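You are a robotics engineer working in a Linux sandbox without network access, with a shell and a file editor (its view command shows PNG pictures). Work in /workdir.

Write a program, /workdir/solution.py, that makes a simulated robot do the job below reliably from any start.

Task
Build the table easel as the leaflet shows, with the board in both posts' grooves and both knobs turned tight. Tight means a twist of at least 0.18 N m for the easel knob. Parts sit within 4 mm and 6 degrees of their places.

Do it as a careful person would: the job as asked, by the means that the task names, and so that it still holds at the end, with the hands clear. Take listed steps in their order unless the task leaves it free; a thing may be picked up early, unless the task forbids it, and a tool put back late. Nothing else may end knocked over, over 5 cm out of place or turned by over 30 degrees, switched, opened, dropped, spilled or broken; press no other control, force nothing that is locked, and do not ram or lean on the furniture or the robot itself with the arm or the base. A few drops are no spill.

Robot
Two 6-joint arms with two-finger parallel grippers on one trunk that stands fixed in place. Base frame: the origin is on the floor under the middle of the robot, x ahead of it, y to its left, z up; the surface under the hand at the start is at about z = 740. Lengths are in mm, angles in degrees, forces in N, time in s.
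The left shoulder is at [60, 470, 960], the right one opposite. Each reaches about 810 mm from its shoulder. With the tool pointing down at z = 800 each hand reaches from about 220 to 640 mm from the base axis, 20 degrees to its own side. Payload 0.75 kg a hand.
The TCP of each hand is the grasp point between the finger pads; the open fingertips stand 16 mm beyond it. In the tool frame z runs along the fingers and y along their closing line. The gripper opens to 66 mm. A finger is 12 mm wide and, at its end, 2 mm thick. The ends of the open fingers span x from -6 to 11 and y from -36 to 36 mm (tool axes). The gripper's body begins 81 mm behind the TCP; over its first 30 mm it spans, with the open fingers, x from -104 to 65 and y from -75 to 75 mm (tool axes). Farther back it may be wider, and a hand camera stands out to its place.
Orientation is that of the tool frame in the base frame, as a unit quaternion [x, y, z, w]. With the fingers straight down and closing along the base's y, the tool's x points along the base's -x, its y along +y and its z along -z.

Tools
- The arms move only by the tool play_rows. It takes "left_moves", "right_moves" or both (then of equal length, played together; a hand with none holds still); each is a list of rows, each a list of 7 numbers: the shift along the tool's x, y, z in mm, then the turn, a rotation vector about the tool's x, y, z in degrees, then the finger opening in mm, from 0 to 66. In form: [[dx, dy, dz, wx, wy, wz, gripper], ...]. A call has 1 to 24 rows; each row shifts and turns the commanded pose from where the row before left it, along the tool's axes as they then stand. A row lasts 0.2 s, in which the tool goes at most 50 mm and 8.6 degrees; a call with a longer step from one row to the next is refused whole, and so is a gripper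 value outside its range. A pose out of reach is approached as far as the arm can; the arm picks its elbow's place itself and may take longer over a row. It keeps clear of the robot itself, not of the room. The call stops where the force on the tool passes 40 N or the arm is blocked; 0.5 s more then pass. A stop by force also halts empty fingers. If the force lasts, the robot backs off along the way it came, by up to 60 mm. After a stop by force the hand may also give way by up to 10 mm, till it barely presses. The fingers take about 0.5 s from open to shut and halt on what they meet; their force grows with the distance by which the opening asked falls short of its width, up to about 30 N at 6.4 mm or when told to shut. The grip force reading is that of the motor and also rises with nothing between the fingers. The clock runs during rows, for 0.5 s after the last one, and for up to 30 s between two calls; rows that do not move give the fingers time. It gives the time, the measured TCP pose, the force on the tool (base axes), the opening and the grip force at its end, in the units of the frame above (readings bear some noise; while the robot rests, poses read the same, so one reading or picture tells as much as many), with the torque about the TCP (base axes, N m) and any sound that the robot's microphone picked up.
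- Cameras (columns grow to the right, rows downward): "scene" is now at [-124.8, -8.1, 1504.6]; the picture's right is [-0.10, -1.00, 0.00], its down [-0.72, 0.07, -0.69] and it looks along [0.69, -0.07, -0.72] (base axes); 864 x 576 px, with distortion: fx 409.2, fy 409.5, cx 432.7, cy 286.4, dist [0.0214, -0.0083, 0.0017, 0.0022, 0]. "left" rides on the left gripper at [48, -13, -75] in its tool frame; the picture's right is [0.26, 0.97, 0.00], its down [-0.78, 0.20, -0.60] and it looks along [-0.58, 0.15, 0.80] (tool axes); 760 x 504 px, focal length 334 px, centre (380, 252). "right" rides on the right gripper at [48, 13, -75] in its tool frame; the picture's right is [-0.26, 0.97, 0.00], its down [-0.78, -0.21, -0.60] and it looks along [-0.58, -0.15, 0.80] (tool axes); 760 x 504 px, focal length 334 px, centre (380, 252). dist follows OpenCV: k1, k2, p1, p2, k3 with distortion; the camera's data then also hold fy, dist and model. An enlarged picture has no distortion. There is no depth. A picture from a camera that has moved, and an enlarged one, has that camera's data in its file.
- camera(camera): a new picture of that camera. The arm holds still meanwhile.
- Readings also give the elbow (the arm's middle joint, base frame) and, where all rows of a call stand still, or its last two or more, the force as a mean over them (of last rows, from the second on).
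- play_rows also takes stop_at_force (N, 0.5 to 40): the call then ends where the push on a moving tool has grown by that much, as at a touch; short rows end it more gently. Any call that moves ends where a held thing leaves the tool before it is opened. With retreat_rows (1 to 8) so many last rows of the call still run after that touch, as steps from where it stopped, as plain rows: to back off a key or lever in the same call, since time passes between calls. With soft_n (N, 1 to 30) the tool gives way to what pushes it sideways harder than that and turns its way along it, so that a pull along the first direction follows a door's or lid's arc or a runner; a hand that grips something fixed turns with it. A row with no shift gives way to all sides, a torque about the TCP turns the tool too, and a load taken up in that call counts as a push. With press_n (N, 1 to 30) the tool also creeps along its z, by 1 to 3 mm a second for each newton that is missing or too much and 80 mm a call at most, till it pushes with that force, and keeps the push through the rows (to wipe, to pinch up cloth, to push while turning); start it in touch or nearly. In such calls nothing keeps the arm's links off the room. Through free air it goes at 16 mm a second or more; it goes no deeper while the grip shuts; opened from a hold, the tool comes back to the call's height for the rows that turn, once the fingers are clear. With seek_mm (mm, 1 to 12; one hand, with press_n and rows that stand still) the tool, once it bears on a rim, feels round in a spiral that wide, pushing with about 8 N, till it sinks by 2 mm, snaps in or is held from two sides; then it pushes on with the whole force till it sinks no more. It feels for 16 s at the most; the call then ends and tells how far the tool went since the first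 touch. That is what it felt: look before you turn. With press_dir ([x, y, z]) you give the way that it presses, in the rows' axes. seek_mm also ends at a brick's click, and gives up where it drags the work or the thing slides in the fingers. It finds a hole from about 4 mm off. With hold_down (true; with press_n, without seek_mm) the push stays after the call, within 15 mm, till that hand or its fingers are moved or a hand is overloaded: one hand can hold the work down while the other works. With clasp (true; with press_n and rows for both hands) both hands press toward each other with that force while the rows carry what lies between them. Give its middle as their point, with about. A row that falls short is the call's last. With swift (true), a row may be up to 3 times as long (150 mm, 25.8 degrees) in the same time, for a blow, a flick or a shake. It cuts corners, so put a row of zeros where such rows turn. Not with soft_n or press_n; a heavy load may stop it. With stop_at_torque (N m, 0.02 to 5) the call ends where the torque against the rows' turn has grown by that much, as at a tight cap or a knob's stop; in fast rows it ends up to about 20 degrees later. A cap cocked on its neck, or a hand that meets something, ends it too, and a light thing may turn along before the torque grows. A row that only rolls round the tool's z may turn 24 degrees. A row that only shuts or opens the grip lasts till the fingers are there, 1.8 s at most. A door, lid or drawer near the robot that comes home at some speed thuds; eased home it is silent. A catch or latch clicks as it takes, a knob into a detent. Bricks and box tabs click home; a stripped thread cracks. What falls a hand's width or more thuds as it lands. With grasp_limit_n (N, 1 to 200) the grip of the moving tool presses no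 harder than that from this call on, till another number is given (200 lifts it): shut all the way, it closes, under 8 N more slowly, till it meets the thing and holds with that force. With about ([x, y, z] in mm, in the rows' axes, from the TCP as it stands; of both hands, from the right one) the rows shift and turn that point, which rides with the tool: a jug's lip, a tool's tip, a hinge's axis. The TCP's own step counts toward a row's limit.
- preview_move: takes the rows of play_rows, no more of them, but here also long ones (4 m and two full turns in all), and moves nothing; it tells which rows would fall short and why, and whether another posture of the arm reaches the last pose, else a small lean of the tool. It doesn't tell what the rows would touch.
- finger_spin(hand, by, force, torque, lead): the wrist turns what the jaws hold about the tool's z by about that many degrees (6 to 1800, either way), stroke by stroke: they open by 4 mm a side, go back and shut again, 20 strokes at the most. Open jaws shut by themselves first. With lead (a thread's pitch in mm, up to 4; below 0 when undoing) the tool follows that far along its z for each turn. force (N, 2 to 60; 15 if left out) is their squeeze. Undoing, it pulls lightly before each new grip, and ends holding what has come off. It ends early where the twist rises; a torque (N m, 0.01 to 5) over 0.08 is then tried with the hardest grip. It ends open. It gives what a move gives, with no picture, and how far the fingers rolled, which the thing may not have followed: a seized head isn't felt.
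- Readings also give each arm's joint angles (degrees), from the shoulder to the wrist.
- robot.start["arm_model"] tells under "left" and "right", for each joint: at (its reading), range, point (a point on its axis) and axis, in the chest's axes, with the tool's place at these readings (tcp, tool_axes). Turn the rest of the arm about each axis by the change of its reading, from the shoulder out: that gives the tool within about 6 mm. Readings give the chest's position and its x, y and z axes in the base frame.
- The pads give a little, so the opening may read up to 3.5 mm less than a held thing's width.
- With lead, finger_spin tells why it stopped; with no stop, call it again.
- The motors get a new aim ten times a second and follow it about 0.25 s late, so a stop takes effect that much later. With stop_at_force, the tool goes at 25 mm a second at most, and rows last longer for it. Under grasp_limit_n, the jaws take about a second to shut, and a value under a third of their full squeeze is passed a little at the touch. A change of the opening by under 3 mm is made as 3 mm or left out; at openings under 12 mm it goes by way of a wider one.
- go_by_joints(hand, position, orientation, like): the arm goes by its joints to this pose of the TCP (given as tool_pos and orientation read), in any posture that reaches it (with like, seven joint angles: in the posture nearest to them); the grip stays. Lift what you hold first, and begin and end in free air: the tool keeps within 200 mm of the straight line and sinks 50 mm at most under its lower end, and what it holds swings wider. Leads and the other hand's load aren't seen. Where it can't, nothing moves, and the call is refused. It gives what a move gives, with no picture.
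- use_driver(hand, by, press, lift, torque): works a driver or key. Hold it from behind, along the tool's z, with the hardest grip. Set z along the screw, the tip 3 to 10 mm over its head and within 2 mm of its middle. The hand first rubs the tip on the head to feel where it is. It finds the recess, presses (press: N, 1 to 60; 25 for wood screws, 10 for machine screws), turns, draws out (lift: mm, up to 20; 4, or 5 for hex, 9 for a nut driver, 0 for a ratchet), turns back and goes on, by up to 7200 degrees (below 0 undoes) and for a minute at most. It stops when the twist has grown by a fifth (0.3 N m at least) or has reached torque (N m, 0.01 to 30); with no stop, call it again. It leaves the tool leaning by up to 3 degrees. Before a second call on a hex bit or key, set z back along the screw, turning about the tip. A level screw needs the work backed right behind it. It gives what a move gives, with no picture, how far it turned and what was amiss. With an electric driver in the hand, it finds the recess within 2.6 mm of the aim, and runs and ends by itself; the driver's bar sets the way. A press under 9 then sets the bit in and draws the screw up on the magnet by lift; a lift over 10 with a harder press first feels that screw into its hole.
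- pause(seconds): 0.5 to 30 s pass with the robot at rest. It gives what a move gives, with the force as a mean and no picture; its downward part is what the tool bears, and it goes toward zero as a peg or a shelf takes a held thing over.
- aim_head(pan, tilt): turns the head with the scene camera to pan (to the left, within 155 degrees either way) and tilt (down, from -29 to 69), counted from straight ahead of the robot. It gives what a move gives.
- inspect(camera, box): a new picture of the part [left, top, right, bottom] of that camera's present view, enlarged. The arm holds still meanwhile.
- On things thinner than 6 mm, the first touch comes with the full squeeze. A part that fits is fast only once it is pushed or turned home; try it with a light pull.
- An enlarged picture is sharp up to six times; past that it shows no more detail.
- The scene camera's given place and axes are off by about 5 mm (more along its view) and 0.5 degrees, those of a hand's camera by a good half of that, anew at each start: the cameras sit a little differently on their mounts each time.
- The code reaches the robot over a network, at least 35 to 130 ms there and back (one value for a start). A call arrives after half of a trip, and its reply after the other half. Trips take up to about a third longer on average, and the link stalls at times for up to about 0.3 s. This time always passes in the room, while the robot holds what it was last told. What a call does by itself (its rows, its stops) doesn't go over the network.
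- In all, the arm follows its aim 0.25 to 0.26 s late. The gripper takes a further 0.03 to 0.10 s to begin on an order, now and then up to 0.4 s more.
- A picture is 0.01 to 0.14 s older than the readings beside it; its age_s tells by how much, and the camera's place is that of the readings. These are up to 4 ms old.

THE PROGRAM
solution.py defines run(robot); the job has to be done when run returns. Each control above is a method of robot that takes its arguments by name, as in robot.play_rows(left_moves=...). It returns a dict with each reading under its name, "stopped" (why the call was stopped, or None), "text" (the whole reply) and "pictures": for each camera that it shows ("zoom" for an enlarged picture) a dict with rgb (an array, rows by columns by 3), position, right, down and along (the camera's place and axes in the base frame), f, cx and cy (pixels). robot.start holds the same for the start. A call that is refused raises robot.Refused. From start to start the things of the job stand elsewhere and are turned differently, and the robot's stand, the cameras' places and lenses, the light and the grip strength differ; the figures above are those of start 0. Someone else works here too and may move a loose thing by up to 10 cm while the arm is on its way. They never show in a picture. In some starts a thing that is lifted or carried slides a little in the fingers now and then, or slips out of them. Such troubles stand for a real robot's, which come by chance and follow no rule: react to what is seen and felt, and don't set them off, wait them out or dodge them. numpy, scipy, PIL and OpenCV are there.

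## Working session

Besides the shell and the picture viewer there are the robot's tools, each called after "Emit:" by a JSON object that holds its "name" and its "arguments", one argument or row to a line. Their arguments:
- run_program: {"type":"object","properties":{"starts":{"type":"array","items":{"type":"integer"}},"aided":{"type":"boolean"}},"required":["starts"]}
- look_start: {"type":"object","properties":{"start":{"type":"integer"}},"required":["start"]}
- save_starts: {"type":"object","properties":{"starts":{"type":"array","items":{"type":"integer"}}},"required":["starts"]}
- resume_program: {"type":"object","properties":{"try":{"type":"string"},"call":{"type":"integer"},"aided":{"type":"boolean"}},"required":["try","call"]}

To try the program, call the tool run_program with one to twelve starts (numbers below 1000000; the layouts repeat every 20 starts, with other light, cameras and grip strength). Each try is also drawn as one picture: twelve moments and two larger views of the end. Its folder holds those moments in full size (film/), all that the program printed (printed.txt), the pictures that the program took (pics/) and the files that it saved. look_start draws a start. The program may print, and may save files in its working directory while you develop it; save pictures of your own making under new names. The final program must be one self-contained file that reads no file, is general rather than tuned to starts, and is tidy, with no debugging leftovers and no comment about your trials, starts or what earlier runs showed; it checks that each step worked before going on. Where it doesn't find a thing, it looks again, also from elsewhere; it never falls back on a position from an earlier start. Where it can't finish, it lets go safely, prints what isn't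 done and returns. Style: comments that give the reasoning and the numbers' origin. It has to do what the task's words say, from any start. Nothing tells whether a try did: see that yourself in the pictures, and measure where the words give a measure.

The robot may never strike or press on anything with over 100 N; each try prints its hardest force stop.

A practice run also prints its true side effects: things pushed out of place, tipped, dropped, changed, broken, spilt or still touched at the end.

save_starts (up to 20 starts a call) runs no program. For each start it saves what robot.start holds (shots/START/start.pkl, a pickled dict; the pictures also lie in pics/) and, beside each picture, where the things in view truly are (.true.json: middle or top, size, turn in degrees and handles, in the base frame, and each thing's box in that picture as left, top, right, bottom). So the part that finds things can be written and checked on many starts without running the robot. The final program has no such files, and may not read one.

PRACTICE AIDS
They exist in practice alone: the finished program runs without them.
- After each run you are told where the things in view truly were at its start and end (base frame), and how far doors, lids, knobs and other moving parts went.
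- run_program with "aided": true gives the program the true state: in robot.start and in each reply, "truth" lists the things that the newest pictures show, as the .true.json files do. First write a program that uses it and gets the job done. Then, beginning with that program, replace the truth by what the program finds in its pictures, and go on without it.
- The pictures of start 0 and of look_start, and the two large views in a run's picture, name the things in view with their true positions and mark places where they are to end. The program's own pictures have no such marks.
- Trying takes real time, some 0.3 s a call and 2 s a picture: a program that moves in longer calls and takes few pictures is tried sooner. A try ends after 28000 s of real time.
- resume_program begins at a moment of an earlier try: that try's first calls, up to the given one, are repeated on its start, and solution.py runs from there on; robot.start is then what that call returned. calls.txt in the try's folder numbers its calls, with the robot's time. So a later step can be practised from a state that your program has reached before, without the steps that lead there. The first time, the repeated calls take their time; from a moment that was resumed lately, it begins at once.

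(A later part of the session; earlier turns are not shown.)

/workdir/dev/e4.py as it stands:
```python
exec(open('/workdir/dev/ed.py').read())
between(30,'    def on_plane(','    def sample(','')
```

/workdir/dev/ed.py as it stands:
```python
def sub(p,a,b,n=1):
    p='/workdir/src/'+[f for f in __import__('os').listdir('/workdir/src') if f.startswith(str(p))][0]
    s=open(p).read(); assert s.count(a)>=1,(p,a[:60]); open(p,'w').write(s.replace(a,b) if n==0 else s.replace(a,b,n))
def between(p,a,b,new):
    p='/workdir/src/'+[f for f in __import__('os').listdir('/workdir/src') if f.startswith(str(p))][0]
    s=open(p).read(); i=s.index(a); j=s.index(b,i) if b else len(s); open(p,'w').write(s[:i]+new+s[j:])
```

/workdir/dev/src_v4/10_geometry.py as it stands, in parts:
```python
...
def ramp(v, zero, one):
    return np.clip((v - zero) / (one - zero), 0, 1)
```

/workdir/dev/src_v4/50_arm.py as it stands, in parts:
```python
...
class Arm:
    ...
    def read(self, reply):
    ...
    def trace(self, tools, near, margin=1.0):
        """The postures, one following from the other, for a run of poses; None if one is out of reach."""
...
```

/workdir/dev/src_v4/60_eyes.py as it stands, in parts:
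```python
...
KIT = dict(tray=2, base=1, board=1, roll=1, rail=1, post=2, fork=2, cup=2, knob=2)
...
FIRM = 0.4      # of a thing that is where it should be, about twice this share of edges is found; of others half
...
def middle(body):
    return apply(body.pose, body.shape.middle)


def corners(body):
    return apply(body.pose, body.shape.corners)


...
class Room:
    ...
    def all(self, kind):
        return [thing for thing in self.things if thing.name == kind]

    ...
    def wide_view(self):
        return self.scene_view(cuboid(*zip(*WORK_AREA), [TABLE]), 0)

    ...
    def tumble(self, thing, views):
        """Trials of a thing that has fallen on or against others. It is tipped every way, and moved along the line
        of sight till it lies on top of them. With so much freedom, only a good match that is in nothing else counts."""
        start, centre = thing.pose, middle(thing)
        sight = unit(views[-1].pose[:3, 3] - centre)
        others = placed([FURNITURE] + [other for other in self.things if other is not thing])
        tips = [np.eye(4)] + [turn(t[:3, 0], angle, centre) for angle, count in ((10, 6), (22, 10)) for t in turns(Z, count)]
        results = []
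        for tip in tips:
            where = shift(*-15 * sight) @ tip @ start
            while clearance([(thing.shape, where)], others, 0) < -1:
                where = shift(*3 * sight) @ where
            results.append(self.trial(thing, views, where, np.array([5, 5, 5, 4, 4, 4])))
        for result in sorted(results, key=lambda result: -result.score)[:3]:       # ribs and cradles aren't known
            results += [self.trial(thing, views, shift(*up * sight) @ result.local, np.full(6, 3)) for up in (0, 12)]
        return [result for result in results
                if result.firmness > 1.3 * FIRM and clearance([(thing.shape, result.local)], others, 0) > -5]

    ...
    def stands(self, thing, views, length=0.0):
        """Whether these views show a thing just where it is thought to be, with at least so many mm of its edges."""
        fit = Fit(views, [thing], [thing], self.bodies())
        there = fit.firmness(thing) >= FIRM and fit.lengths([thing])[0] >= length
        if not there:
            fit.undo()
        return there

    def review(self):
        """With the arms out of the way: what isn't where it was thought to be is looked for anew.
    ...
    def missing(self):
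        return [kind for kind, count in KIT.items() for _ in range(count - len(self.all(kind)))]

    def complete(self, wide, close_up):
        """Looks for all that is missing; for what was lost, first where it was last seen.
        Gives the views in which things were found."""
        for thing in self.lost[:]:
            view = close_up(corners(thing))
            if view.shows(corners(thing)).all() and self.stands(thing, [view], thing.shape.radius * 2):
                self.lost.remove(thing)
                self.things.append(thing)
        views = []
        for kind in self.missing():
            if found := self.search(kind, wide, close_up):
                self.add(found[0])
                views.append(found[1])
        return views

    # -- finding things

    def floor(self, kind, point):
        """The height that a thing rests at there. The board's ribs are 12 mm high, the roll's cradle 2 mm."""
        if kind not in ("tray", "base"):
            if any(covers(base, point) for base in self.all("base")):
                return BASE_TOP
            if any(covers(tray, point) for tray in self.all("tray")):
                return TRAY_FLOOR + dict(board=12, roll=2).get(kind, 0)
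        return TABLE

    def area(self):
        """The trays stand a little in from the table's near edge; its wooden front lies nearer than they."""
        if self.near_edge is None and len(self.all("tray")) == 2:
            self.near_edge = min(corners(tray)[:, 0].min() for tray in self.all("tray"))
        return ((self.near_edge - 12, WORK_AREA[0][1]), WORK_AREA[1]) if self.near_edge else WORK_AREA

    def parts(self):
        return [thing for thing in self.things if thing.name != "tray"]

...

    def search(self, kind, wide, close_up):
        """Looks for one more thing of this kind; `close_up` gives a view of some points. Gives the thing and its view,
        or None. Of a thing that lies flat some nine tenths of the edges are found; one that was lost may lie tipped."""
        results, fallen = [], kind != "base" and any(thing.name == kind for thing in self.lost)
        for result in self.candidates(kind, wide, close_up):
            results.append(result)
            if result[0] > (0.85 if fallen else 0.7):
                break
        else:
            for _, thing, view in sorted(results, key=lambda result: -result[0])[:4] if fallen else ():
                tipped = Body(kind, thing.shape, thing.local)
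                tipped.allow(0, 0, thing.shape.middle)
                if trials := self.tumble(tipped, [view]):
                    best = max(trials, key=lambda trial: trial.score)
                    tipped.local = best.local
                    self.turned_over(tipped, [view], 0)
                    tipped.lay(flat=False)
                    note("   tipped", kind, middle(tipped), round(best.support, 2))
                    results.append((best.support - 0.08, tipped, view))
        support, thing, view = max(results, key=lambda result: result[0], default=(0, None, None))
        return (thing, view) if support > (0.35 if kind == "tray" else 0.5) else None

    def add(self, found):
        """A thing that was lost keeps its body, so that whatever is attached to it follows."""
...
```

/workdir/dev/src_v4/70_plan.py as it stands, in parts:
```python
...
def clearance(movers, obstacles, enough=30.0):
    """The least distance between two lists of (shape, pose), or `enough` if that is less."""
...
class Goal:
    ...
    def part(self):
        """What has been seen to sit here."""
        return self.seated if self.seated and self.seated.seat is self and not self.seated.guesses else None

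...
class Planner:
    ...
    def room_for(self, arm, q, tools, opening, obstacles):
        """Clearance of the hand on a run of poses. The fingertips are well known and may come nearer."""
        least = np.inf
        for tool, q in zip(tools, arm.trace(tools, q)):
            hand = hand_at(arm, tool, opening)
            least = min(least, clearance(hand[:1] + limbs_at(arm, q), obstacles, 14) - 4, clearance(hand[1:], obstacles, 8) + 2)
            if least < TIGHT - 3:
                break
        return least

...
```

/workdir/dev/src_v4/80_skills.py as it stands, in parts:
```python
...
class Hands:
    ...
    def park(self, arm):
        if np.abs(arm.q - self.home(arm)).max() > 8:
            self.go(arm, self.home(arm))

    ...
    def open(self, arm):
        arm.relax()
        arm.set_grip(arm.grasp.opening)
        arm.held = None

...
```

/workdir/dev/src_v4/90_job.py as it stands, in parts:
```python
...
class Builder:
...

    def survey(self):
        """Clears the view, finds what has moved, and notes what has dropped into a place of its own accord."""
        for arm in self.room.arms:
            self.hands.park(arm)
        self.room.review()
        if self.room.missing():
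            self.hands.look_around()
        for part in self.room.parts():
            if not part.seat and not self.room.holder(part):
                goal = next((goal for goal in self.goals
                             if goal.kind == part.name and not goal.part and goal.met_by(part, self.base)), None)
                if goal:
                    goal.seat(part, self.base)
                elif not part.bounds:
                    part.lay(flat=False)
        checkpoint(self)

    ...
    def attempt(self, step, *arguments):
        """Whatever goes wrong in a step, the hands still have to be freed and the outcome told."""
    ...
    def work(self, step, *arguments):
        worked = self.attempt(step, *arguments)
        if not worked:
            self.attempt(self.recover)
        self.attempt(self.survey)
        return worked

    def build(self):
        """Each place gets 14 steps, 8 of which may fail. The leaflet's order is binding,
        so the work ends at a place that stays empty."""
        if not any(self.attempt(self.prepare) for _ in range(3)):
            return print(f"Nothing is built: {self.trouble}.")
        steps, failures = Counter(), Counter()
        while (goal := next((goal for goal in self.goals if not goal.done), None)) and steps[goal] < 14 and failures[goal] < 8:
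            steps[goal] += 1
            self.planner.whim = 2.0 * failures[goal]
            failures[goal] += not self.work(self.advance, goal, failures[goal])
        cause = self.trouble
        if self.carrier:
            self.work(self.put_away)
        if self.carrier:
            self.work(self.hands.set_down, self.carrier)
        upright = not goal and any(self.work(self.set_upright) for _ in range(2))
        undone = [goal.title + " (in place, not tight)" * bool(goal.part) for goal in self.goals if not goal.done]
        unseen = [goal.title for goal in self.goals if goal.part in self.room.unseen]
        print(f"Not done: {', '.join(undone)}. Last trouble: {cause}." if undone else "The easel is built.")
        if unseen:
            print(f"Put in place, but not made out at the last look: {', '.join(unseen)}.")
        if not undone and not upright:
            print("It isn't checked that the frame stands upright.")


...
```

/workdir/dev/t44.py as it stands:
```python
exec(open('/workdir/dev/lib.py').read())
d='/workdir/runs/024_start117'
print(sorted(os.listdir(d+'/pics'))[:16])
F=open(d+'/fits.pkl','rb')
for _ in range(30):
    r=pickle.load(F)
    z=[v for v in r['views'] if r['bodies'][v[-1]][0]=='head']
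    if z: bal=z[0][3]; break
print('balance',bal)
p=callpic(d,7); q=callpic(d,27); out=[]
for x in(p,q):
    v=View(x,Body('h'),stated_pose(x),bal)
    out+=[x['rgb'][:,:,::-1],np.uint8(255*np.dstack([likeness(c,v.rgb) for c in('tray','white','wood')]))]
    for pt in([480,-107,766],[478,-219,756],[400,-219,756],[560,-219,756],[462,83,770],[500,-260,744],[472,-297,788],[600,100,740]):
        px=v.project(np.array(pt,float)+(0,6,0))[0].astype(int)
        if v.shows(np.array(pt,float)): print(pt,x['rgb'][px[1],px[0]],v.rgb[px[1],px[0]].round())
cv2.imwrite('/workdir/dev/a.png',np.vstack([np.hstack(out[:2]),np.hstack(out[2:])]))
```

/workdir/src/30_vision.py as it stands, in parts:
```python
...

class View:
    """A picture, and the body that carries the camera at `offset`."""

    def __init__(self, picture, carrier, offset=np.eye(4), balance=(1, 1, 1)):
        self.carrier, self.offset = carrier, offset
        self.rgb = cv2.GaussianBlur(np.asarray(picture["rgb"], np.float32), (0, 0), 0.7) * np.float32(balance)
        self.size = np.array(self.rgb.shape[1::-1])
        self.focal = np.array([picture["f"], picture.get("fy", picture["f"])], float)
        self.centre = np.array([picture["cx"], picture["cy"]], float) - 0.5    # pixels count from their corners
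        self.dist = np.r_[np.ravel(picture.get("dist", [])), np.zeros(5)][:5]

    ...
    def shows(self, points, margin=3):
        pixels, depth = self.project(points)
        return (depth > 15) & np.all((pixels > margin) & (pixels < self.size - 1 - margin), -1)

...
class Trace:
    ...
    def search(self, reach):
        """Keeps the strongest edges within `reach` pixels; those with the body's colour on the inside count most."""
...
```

```bash
cd /workdir; python3 - <<'E'
exec(open('dev/ed.py').read())
sub(70,'''        least = np.inf
        for tool, q in zip(tools, arm.trace(tools, q)):
''','''        least, path = np.inf, arm.trace(tools, q)
        if path is None:
            return -np.inf
        for tool, q in zip(tools, path):
''')
E
OMP_NUM_THREADS=1 python3 dev/t44.py; cp dev/a.png dev/before.png
```

```text
['000_left.json', '000_left.png', '000_right.json', '000_right.png', '000_scene.json', '000_scene.png', '001_left.json', '001_left.png', '003_right.json', '003_right.png', '007_scene.json', '007_scene.png', '008_zoom.json', '008_zoom.png', '009_zoom.json', '009_zoom.png']
balance [0.9  1.   1.12]
[480, -107, 766] [130 118 104] [123. 123. 120.]
[478, -219, 756] [182 154 117] [167. 159. 138.]
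[400, -219, 756] [177 142 109] [160. 143. 125.]
[560, -219, 756] [219 209 194] [194. 205. 211.]
[462, 83, 770] [255 198 136] [228. 198. 152.]
[500, -260, 744] [162 167 168] [146. 166. 188.]
[472, -297, 788] [255 254 248] [229. 254. 276.]
[600, 100, 740] [227 201 174] [204. 200. 194.]
[480, -107, 766] [170 147 127] [148. 143. 139.]
[478, -219, 756] [193 156 122] [172. 154. 135.]
[400, -219, 756] [202 157 113] [182. 157. 127.]
[500, -260, 744] [179 183 185] [160. 182. 206.]
[472, -297, 788] [255 255 255] [229. 254. 285.]
```

```bash
cd /workdir; grep -n "path is None" src/70_plan.py; ls -la dev/before.png
```

```text
324:        if path is None:
-rw-r--r-- 1 agent agent 1610617 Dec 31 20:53 dev/before.png
```

View /workdir/dev/before.png

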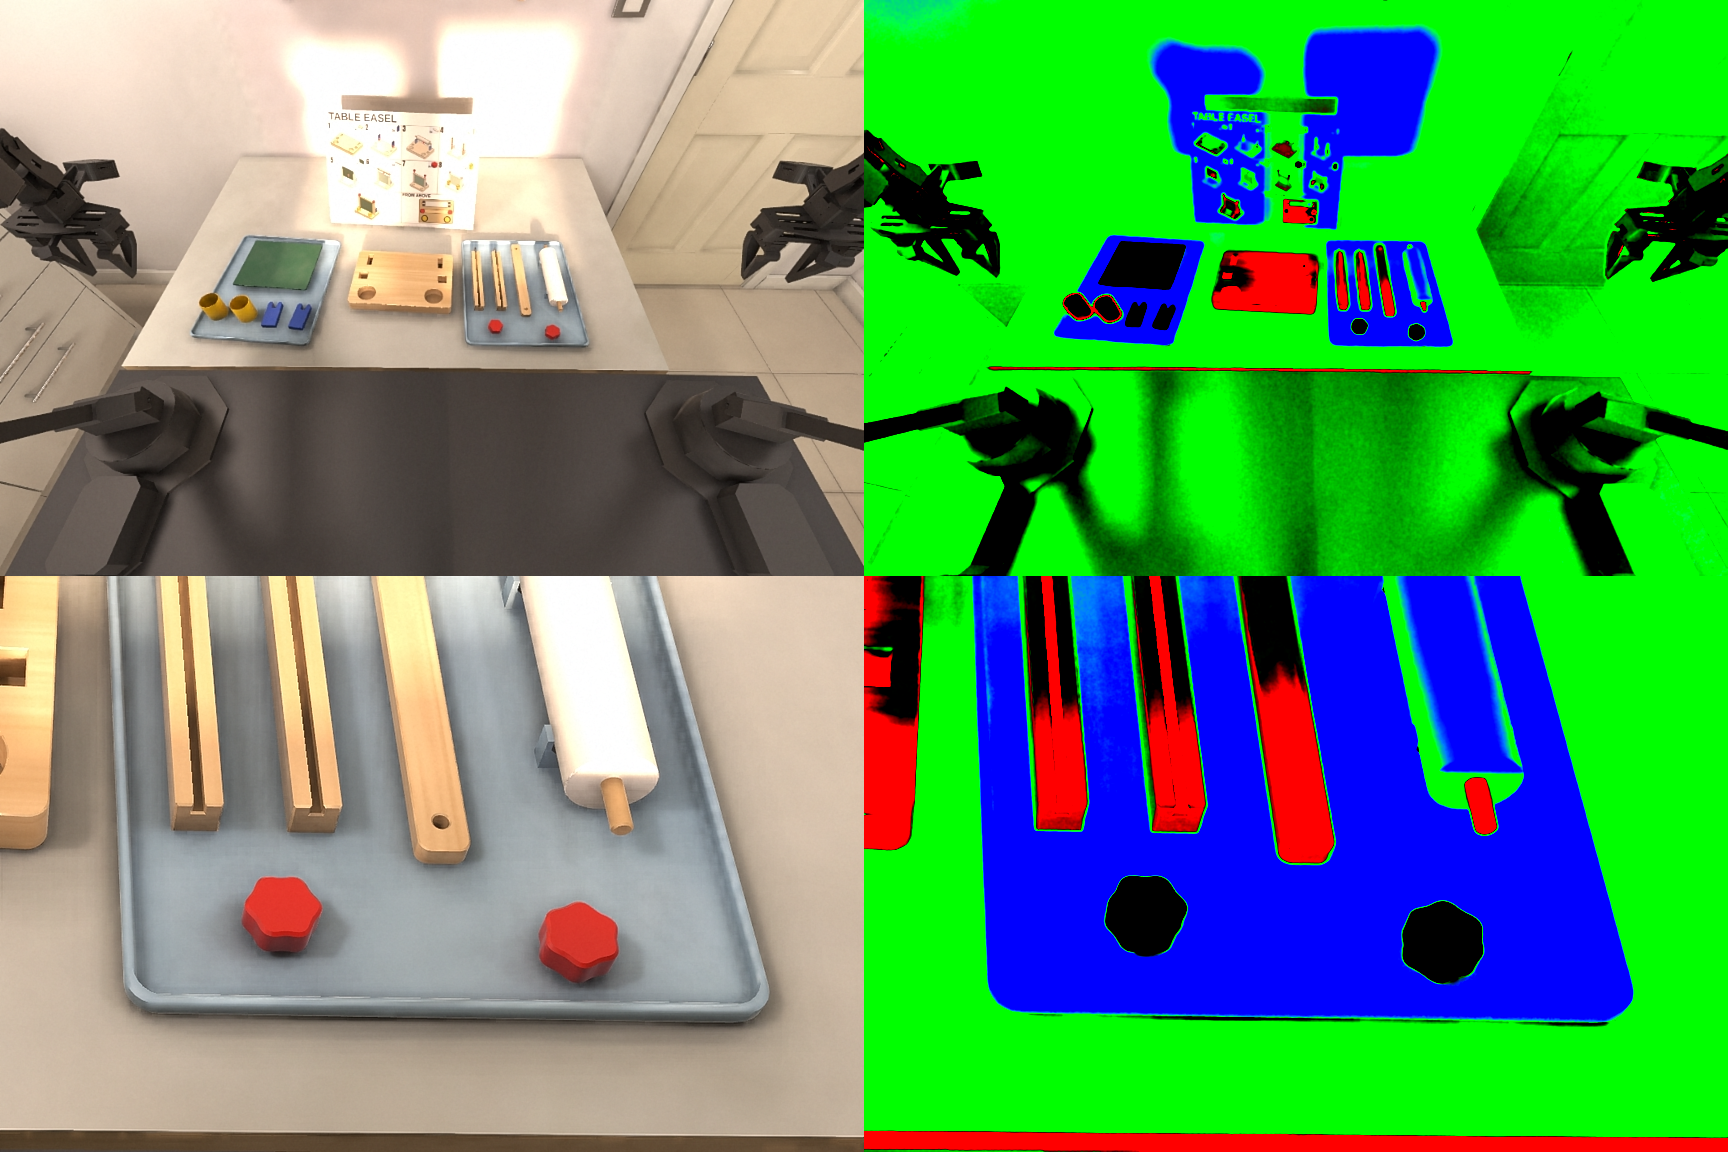

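```bash
cd /workdir; python3 - <<'E'
exec(open('dev/ed.py').read())
sub(30,'''class View:
''','''def balanced(rgb, balance):
    """Sunlight drives channels to the end of their range, and the gains would tint those. Such a channel is taken to be
    as strong as any other; red, which gives out first on wood, as stronger than green the way green is than blue."""
    raw = cv2.GaussianBlur(np.asarray(rgb, np.float32), (0, 0), 0.7)
    cut, rgb = ramp(raw, 240, 252), raw * np.float32(balance)
    rgb += cut * (rgb.max(-1, keepdims=True) - rgb)
    red, green, blue = np.moveaxis(rgb, -1, 0)
    red += cut[..., 0] * np.maximum(green * np.clip(green / (blue + 1), 1, 1.25) ** 0.6 - red, 0)
    return rgb


class View:
''')
sub(30,'''cv2.GaussianBlur(np.asarray(picture["rgb"], np.float32), (0, 0), 0.7) * np.float32(balance)''','''balanced(picture["rgb"], balance)''')
E
OMP_NUM_THREADS=1 python3 dev/t44.py
```

```text
['000_left.json', '000_left.png', '000_right.json', '000_right.png', '000_scene.json', '000_scene.png', '001_left.json', '001_left.png', '003_right.json', '003_right.png', '007_scene.json', '007_scene.png', '008_zoom.json', '008_zoom.png', '009_zoom.json', '009_zoom.png']
balance [0.9  1.   1.12]
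[480, -107, 766] [130 118 104] [123. 123. 120.]
[478, -219, 756] [182 154 117] [167. 159. 138.]
[400, -219, 756] [177 142 109] [160. 143. 125.]
[560, -219, 756] [219 209 194] [194. 205. 211.]
[462, 83, 770] [255 198 136] [228. 198. 152.]
[500, -260, 744] [162 167 168] [146. 166. 188.]
[472, -297, 788] [255 254 248] [276. 276. 276.]
[600, 100, 740] [227 201 174] [204. 200. 194.]
[480, -107, 766] [170 147 127] [148. 143. 139.]
[478, -219, 756] [193 156 122] [172. 154. 135.]
[400, -219, 756] [202 157 113] [182. 157. 127.]
[500, -260, 744] [179 183 185] [160. 182. 206.]
[472, -297, 788] [255 255 255] [285. 285. 285.]
```

View /workdir/dev/a.png

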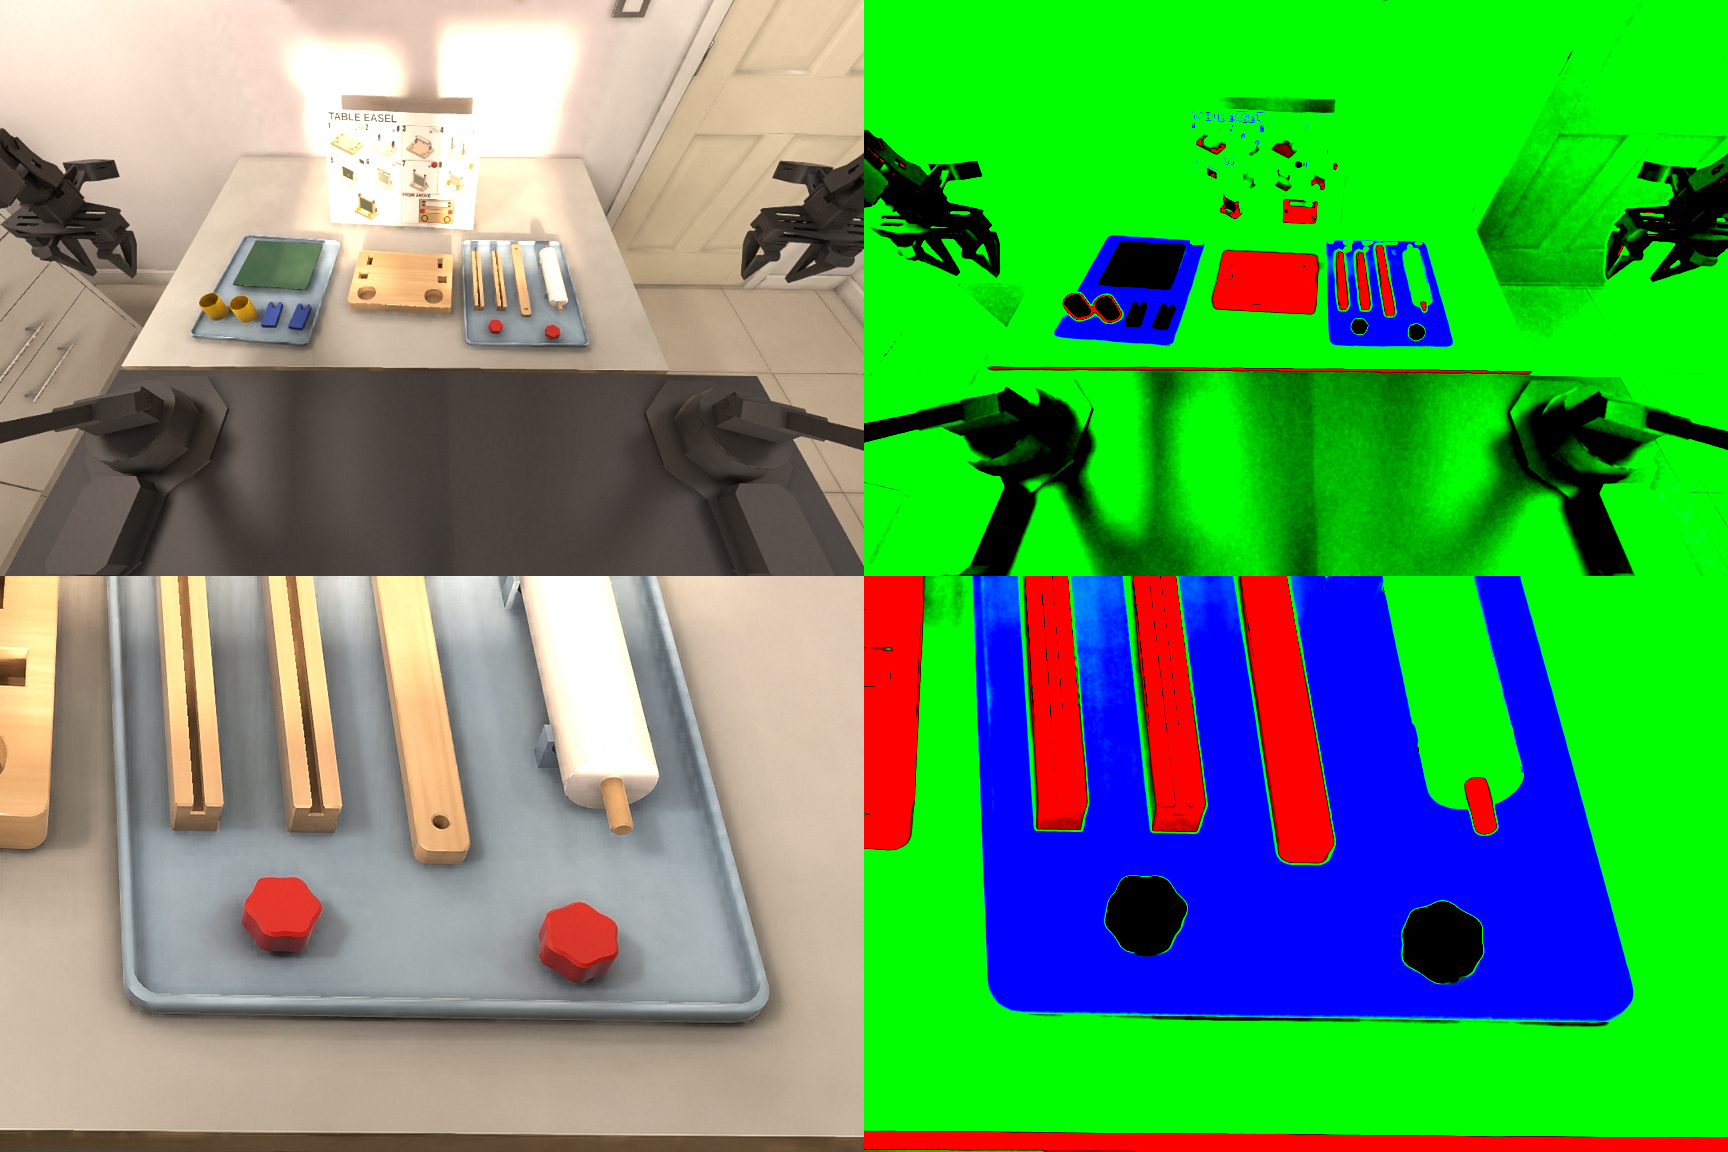

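```bash
cd /workdir; python3 - <<'E'
exec(open('dev/ed.py').read())
between(60,'    def complete(self, wide, close_up):','    # -- finding things','''    def complete(self, wide, close_up):
        """Looks for all that is missing; for what was lost, first where it was last seen. A post and the rail look
        much alike, so the sure matches among them come first. Gives the views in which things were found."""
        for thing in self.lost[:]:
            if thing.name in self.missing():
                view = close_up(corners(thing))
                if view.shows(corners(thing)).all() and self.stands(thing, [view], thing.shape.radius * 2):
                    self.lost.remove(thing)
                    self.things.append(thing)
        bars = ("post", "rail")
        views = self.gather(self.missing(), wide, close_up, bars)
        return views + self.gather([kind for kind in self.missing() if kind in bars], wide, close_up)

    def gather(self, kinds, wide, close_up, sure=()):
        """Looks for one thing of each of these kinds. For those in `sure` a fair match isn't enough."""
        views = []
        for kind in kinds:
            if found := self.search(kind, wide, close_up, kind in sure):
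                self.add(found[0])
                views.append(found[1])
        return views

    def recount(self):
        """The loose parts are looked for as if they had never been seen, in case one was mistaken.
        Where that brings no sure match, what was known of them still counts."""
        loose = [part for part in self.parts() if not part.parent and part is not self.base]
        self.things = [thing for thing in self.things if thing not in loose]
        wide = self.wide_view()
        self.gather(self.missing(), wide, self.scene_view, KIT)
        self.lost += [part for part in loose if part.name in self.missing()
                      and all(np.linalg.norm(middle(part) - middle(other)) > 12 for other in self.parts())]
        self.complete(wide, self.scene_view)

''')
sub(60,'def search(self, kind, wide, close_up):','def search(self, kind, wide, close_up, sure=False):')
sub(60,'''support > (0.35 if kind == "tray" else 0.5) else None''','''support > (0.35 if kind == "tray" else 0.7 if sure else 0.5) else None''')
sub(60,'''        return [result for result in results
                if result.firmness > 1.3 * FIRM and clearance([(thing.shape, result.local)], others, 0) > -5]''',
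'''        return [result for result in results if result.firmness > 1.3 * FIRM and result.support > 0.58
                and clearance([(thing.shape, result.local)], others, 0) > -5]''')
sub(90,'''    def survey(self):
        """Clears the view, finds what has moved, and notes what has dropped into a place of its own accord."""
        for arm in self.room.arms:
            self.hands.park(arm)
        self.room.review()
''','''    def survey(self, afresh=False):
        """Clears the view, finds what has moved, and notes what has dropped into a place of its own accord."""
        for arm in self.room.arms:
            self.hands.park(arm)
        self.room.review()
        if afresh:
            self.room.recount()
''')
sub(90,'''        """Each place gets 14 steps, 8 of which may fail. The leaflet's order is binding,
        so the work ends at a place that stays empty."""''','''        """Each place gets 14 steps, 8 of which may fail; after every third failure the loose parts are looked for afresh.
        The leaflet's order is binding, so the work ends at a place that stays empty."""''')
sub(90,'''            failures[goal] += not self.work(self.advance, goal, failures[goal])
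''','''            if not self.work(self.advance, goal, failures[goal]):
                failures[goal] += 1
                if failures[goal] % 3 == 0:
                    self.attempt(self.survey, True)
''')
E
grep -n "tipped\|refind.*free" runs/02[0-4]*/notes.txt | cut -c1-200 | head -40; ls dev
```

```text
runs/022_start78/notes.txt:106:[177]    refind roll False [-70.05 388.32  37.68  -9.35  -9.62  89.16] free
runs/023_start81/notes.txt:69:[107]    refind fork False [  34.54 -360.39   31.55  -62.15  -78.98  -78.07] free 0.0
runs/023_start81/notes.txt:79:[112]    tipped fork [344.95 165.24 798.05] 0.56
runs/023_start81/notes.txt:81:[112]    tipped fork [344.84 164.75 794.54] 0.58
runs/023_start81/notes.txt:83:[112]    tipped fork [367.99 183.46 764.61] 0.86
runs/023_start81/notes.txt:119:[158]    refind post True [-29.24  -9.35   4.61  -0.26   0.96   0.8 ] free 0.9
runs/023_start81/notes.txt:189:[264]    refind cup False [ -48.85 -481.92    3.91    0.1    -0.33  -15.12] free 0.0
runs/023_start81/notes.txt:198:[271]    tipped cup [380.94 399.2  777.16] 1.0
runs/023_start81/notes.txt:233:[317]    refind post True [-16.66   6.6   14.2    0.09  -1.52   3.21] free 0.86
runs/023_start81/notes.txt:247:[344]    refind cup False [ -99.65 -319.62    1.98    2.84  -71.42   25.06] free 0.0
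runs/023_start86/notes.txt:87:[136]    refind fork False [  25.92 -380.18   32.13  -67.58  -70.64  -70.69] free 0.0
runs/023_start86/notes.txt:98:[141]    tipped fork [520.21 389.66 756.57] 0.46
runs/023_start86/notes.txt:108:[147]    tipped fork [494.44 377.55 782.48] 0.66
runs/023_start86/notes.txt:110:[147]    tipped fork [511.04 382.43 766.44] 0.81
runs/023_start86/notes.txt:152:[212]    refind fork True [-122.1   -75.96  -16.62   -0.57   -1.66   70.5 ] free 0.97
runs/023_start86/notes.txt:191:[278]    refind roll False [-67.79 374.71  37.06   2.02  -1.55 -92.68] free 0.0
runs/023_start86/notes.txt:263:[368]    refind post True [-20.73 -13.19  -2.31  -1.23  -0.16   0.23] free 0.92
runs/023_start86/notes.txt:672:[917]    refind cup False [ -76.97 -431.76    2.73    0.3     0.21  -68.  ] free 0.0
runs/023_start92/notes.txt:69:[109]    refind fork False [  31.58 -421.45   32.4   -65.42  -74.17  -75.37] free 0.0
runs/023_start92/notes.txt:255:[337]    refind roll False [-52.31 360.65  37.17  -8.32  -8.83  89.96] free 0.0
runs/023_start92/notes.txt:263:[344]    tipped roll [ 559.44 -298.68  775.41] 0.95
runs/023_start92/notes.txt:419:[582]    refind board True [31.08  4.42  3.05  0.12  1.04  2.44] free 1.0
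runs/023_start92/notes.txt:485:[674]    refind rail False [-112.85  289.19  184.36    1.73   -0.31  -89.64] free 0.33
runs/023_start92/notes.txt:489:[677]    tipped rail [ 482.88 -210.52  765.61] 1.0
runs/023_start92/notes.txt:490:[677]    tipped rail [ 451.49 -190.08  800.43] 0.67
runs/023_start92/notes.txt:536:[746]    refind knob False [ 39.56 304.33 202.99  -0.14  -0.12   4.15] free 0.0
runs/023_start92/notes.txt:620:[854]    refind cup False [ -60.62 -552.4     3.33    0.11   -0.1     0.  ] free 0.0
runs/023_start92/notes.txt:713:[971]    refind cup False [-156.08 -411.08    8.66   -9.4    89.52   -0.48] free 0.0
runs/023_start94/notes.txt:59:[96]    refind fork True [ -8.19 -43.97  42.43  -5.88  -4.04 -15.54] free 0.63
runs/023_start94/notes.txt:63:[101]    refind fork True [ 24.86  13.83 -42.03   7.68   2.64   2.39] free 0.93
runs/023_start94/notes.txt:98:[148]    refind post False [-112.81  340.78   83.24   69.51  -69.02   68.61] free 0.0
runs/023_start94/notes.txt:153:[227]    refind cup False [ -58.91 -409.02    3.47    0.04   -0.29   21.81] free 0.0
runs/023_start95/notes.txt:57:[95]    refind fork True [ -0.69 -58.42  53.86 -23.73  -4.07 -12.  ] free 0.41
runs/023_start95/notes.txt:65:[105]    refind fork True [  7.92  11.27 -27.44   2.63   8.54   3.66] free 0.82
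runs/023_start95/notes.txt:71:[111]    refind fork True [ 13.01   8.06 -21.47   1.17  -2.77  -0.73] free 0.83
runs/023_start95/notes.txt:183:[284]    refind roll False [-77.4  387.77  36.66   0.33   0.44  89.26] free 0.0
runs/023_start95/notes.txt:191:[291]    tipped roll [ 519.42 -340.11  771.74] 0.98
runs/023_start95/notes.txt:419:[620]    refind rail True [-139.35  316.    183.81    1.35    0.93  -92.46] free 0.66
runs/023_start95/notes.txt:670:[934]    refind cup False [ -56.26 -348.28    2.67   -0.04    0.02  -77.65] free 0.0
runs/023_start95/notes.txt:675:[938]    tipped cup [351.91 223.24 775.01] 0.88
a.png
all0.png
all1.png
b.png
before.png
brief.py
build.sh
cal.pkl
chk.py
ck.py
col.py
d_board.png
d_cup.png
d_knob.png
d_post.png
d_rail.png
d_roll.png
d_tray.png
dims.py
draw.py
e1.py
e2.py
e3.py
e4.py
e5.py
e6.py
e7.py
e8.py
e9.py
ed.py
final.py
final_out.py
fits.py
goals.py
kn.py
lay.py
lean.py
lib.py
logger.py
mont.py
nudges.npy
o1.txt
o2.txt
r2.py
rect.py
src_v0
src_v1
src_v2
src_v3
src_v4
t1.py
t10.py
t11.py
t12.py
t13.py
t14.py
t15.py
t16.py
t17.py
t18.py
t19.py
t2.py
t20.py
t21.py
t22.py
t23.py
t24.py
t25.py
t26.py
t27.py
t28.py
t29.py
t3.py
t30.py
t31.py
t32.py
t33.py
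t34.py
t35.py
t4.py
t40.py
t41.py
t42.py
t43.py
t44.py
t5.py
t6.py
t7.py
t8.py
t9.py
tr.py
x_drop.py
```

Emit:
{"name": "save_starts", "arguments": {
  "starts": [201,202,203,204,205,206,207,208,209,210,211,212,213,214,215,216,217,218,219,220]
}}

```text
shots/201: start.pkl, pics/000_scene.true.json, pics/000_right.true.json, pics/000_left.true.json
shots/202: start.pkl, pics/000_scene.true.json, pics/000_right.true.json, pics/000_left.true.json
shots/203: start.pkl, pics/000_scene.true.json, pics/000_right.true.json, pics/000_left.true.json
shots/204: start.pkl, pics/000_scene.true.json, pics/000_right.true.json, pics/000_left.true.json
shots/205: start.pkl, pics/000_scene.true.json, pics/000_right.true.json, pics/000_left.true.json
shots/206: start.pkl, pics/000_scene.true.json, pics/000_right.true.json, pics/000_left.true.json
shots/207: start.pkl, pics/000_scene.true.json, pics/000_right.true.json, pics/000_left.true.json
shots/208: start.pkl, pics/000_scene.true.json, pics/000_right.true.json, pics/000_left.true.json
shots/209: start.pkl, pics/000_scene.true.json, pics/000_right.true.json, pics/000_left.true.json
shots/210: start.pkl, pics/000_scene.true.json, pics/000_right.true.json, pics/000_left.true.json
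shots/211: start.pkl, pics/000_scene.true.json, pics/000_right.true.json, pics/000_left.true.json
shots/212: start.pkl, pics/000_scene.true.json, pics/000_right.true.json, pics/000_left.true.json
shots/213: start.pkl, pics/000_scene.true.json, pics/000_right.true.json, pics/000_left.true.json
shots/214: start.pkl, pics/000_scene.true.json, pics/000_right.true.json, pics/000_left.true.json
shots/215: start.pkl, pics/000_scene.true.json, pics/000_right.true.json, pics/000_left.true.json
shots/216: start.pkl, pics/000_scene.true.json, pics/000_right.true.json, pics/000_left.true.json
shots/217: start.pkl, pics/000_scene.true.json, pics/000_right.true.json, pics/000_left.true.json
shots/218: start.pkl, pics/000_scene.true.json, pics/000_right.true.json, pics/000_left.true.json
shots/219: start.pkl, pics/000_scene.true.json, pics/000_right.true.json, pics/000_left.true.json
shots/220: start.pkl, pics/000_scene.true.json, pics/000_right.true.json, pics/000_left.true.json
```

Emit:
{"name": "save_starts", "arguments": {
  "starts": [221,222,223,224,225,226,227,228,229,230,231,232,233,234,235,236,237,238,239,240]
}}

```text
shots/221: start.pkl, pics/000_scene.true.json, pics/000_right.true.json, pics/000_left.true.json
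shots/222: start.pkl, pics/000_scene.true.json, pics/000_right.true.json, pics/000_left.true.json
shots/223: start.pkl, pics/000_scene.true.json, pics/000_right.true.json, pics/000_left.true.json
shots/224: start.pkl, pics/000_scene.true.json, pics/000_right.true.json, pics/000_left.true.json
shots/225: start.pkl, pics/000_scene.true.json, pics/000_right.true.json, pics/000_left.true.json
shots/226: start.pkl, pics/000_scene.true.json, pics/000_right.true.json, pics/000_left.true.json
shots/227: start.pkl, pics/000_scene.true.json, pics/000_right.true.json, pics/000_left.true.json
shots/228: start.pkl, pics/000_scene.true.json, pics/000_right.true.json, pics/000_left.true.json
shots/229: start.pkl, pics/000_scene.true.json, pics/000_right.true.json, pics/000_left.true.json
shots/230: start.pkl, pics/000_scene.true.json, pics/000_right.true.json, pics/000_left.true.json
shots/231: start.pkl, pics/000_scene.true.json, pics/000_right.true.json, pics/000_left.true.json
shots/232: start.pkl, pics/000_scene.true.json, pics/000_right.true.json, pics/000_left.true.json
shots/233: start.pkl, pics/000_scene.true.json, pics/000_right.true.json, pics/000_left.true.json
shots/234: start.pkl, pics/000_scene.true.json, pics/000_right.true.json, pics/000_left.true.json
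shots/235: start.pkl, pics/000_scene.true.json, pics/000_right.true.json, pics/000_left.true.json
shots/236: start.pkl, pics/000_scene.true.json, pics/000_right.true.json, pics/000_left.true.json
shots/237: start.pkl, pics/000_scene.true.json, pics/000_right.true.json, pics/000_left.true.json
shots/238: start.pkl, pics/000_scene.true.json, pics/000_right.true.json, pics/000_left.true.json
shots/239: start.pkl, pics/000_scene.true.json, pics/000_right.true.json, pics/000_left.true.json
shots/240: start.pkl, pics/000_scene.true.json, pics/000_right.true.json, pics/000_left.true.json
```

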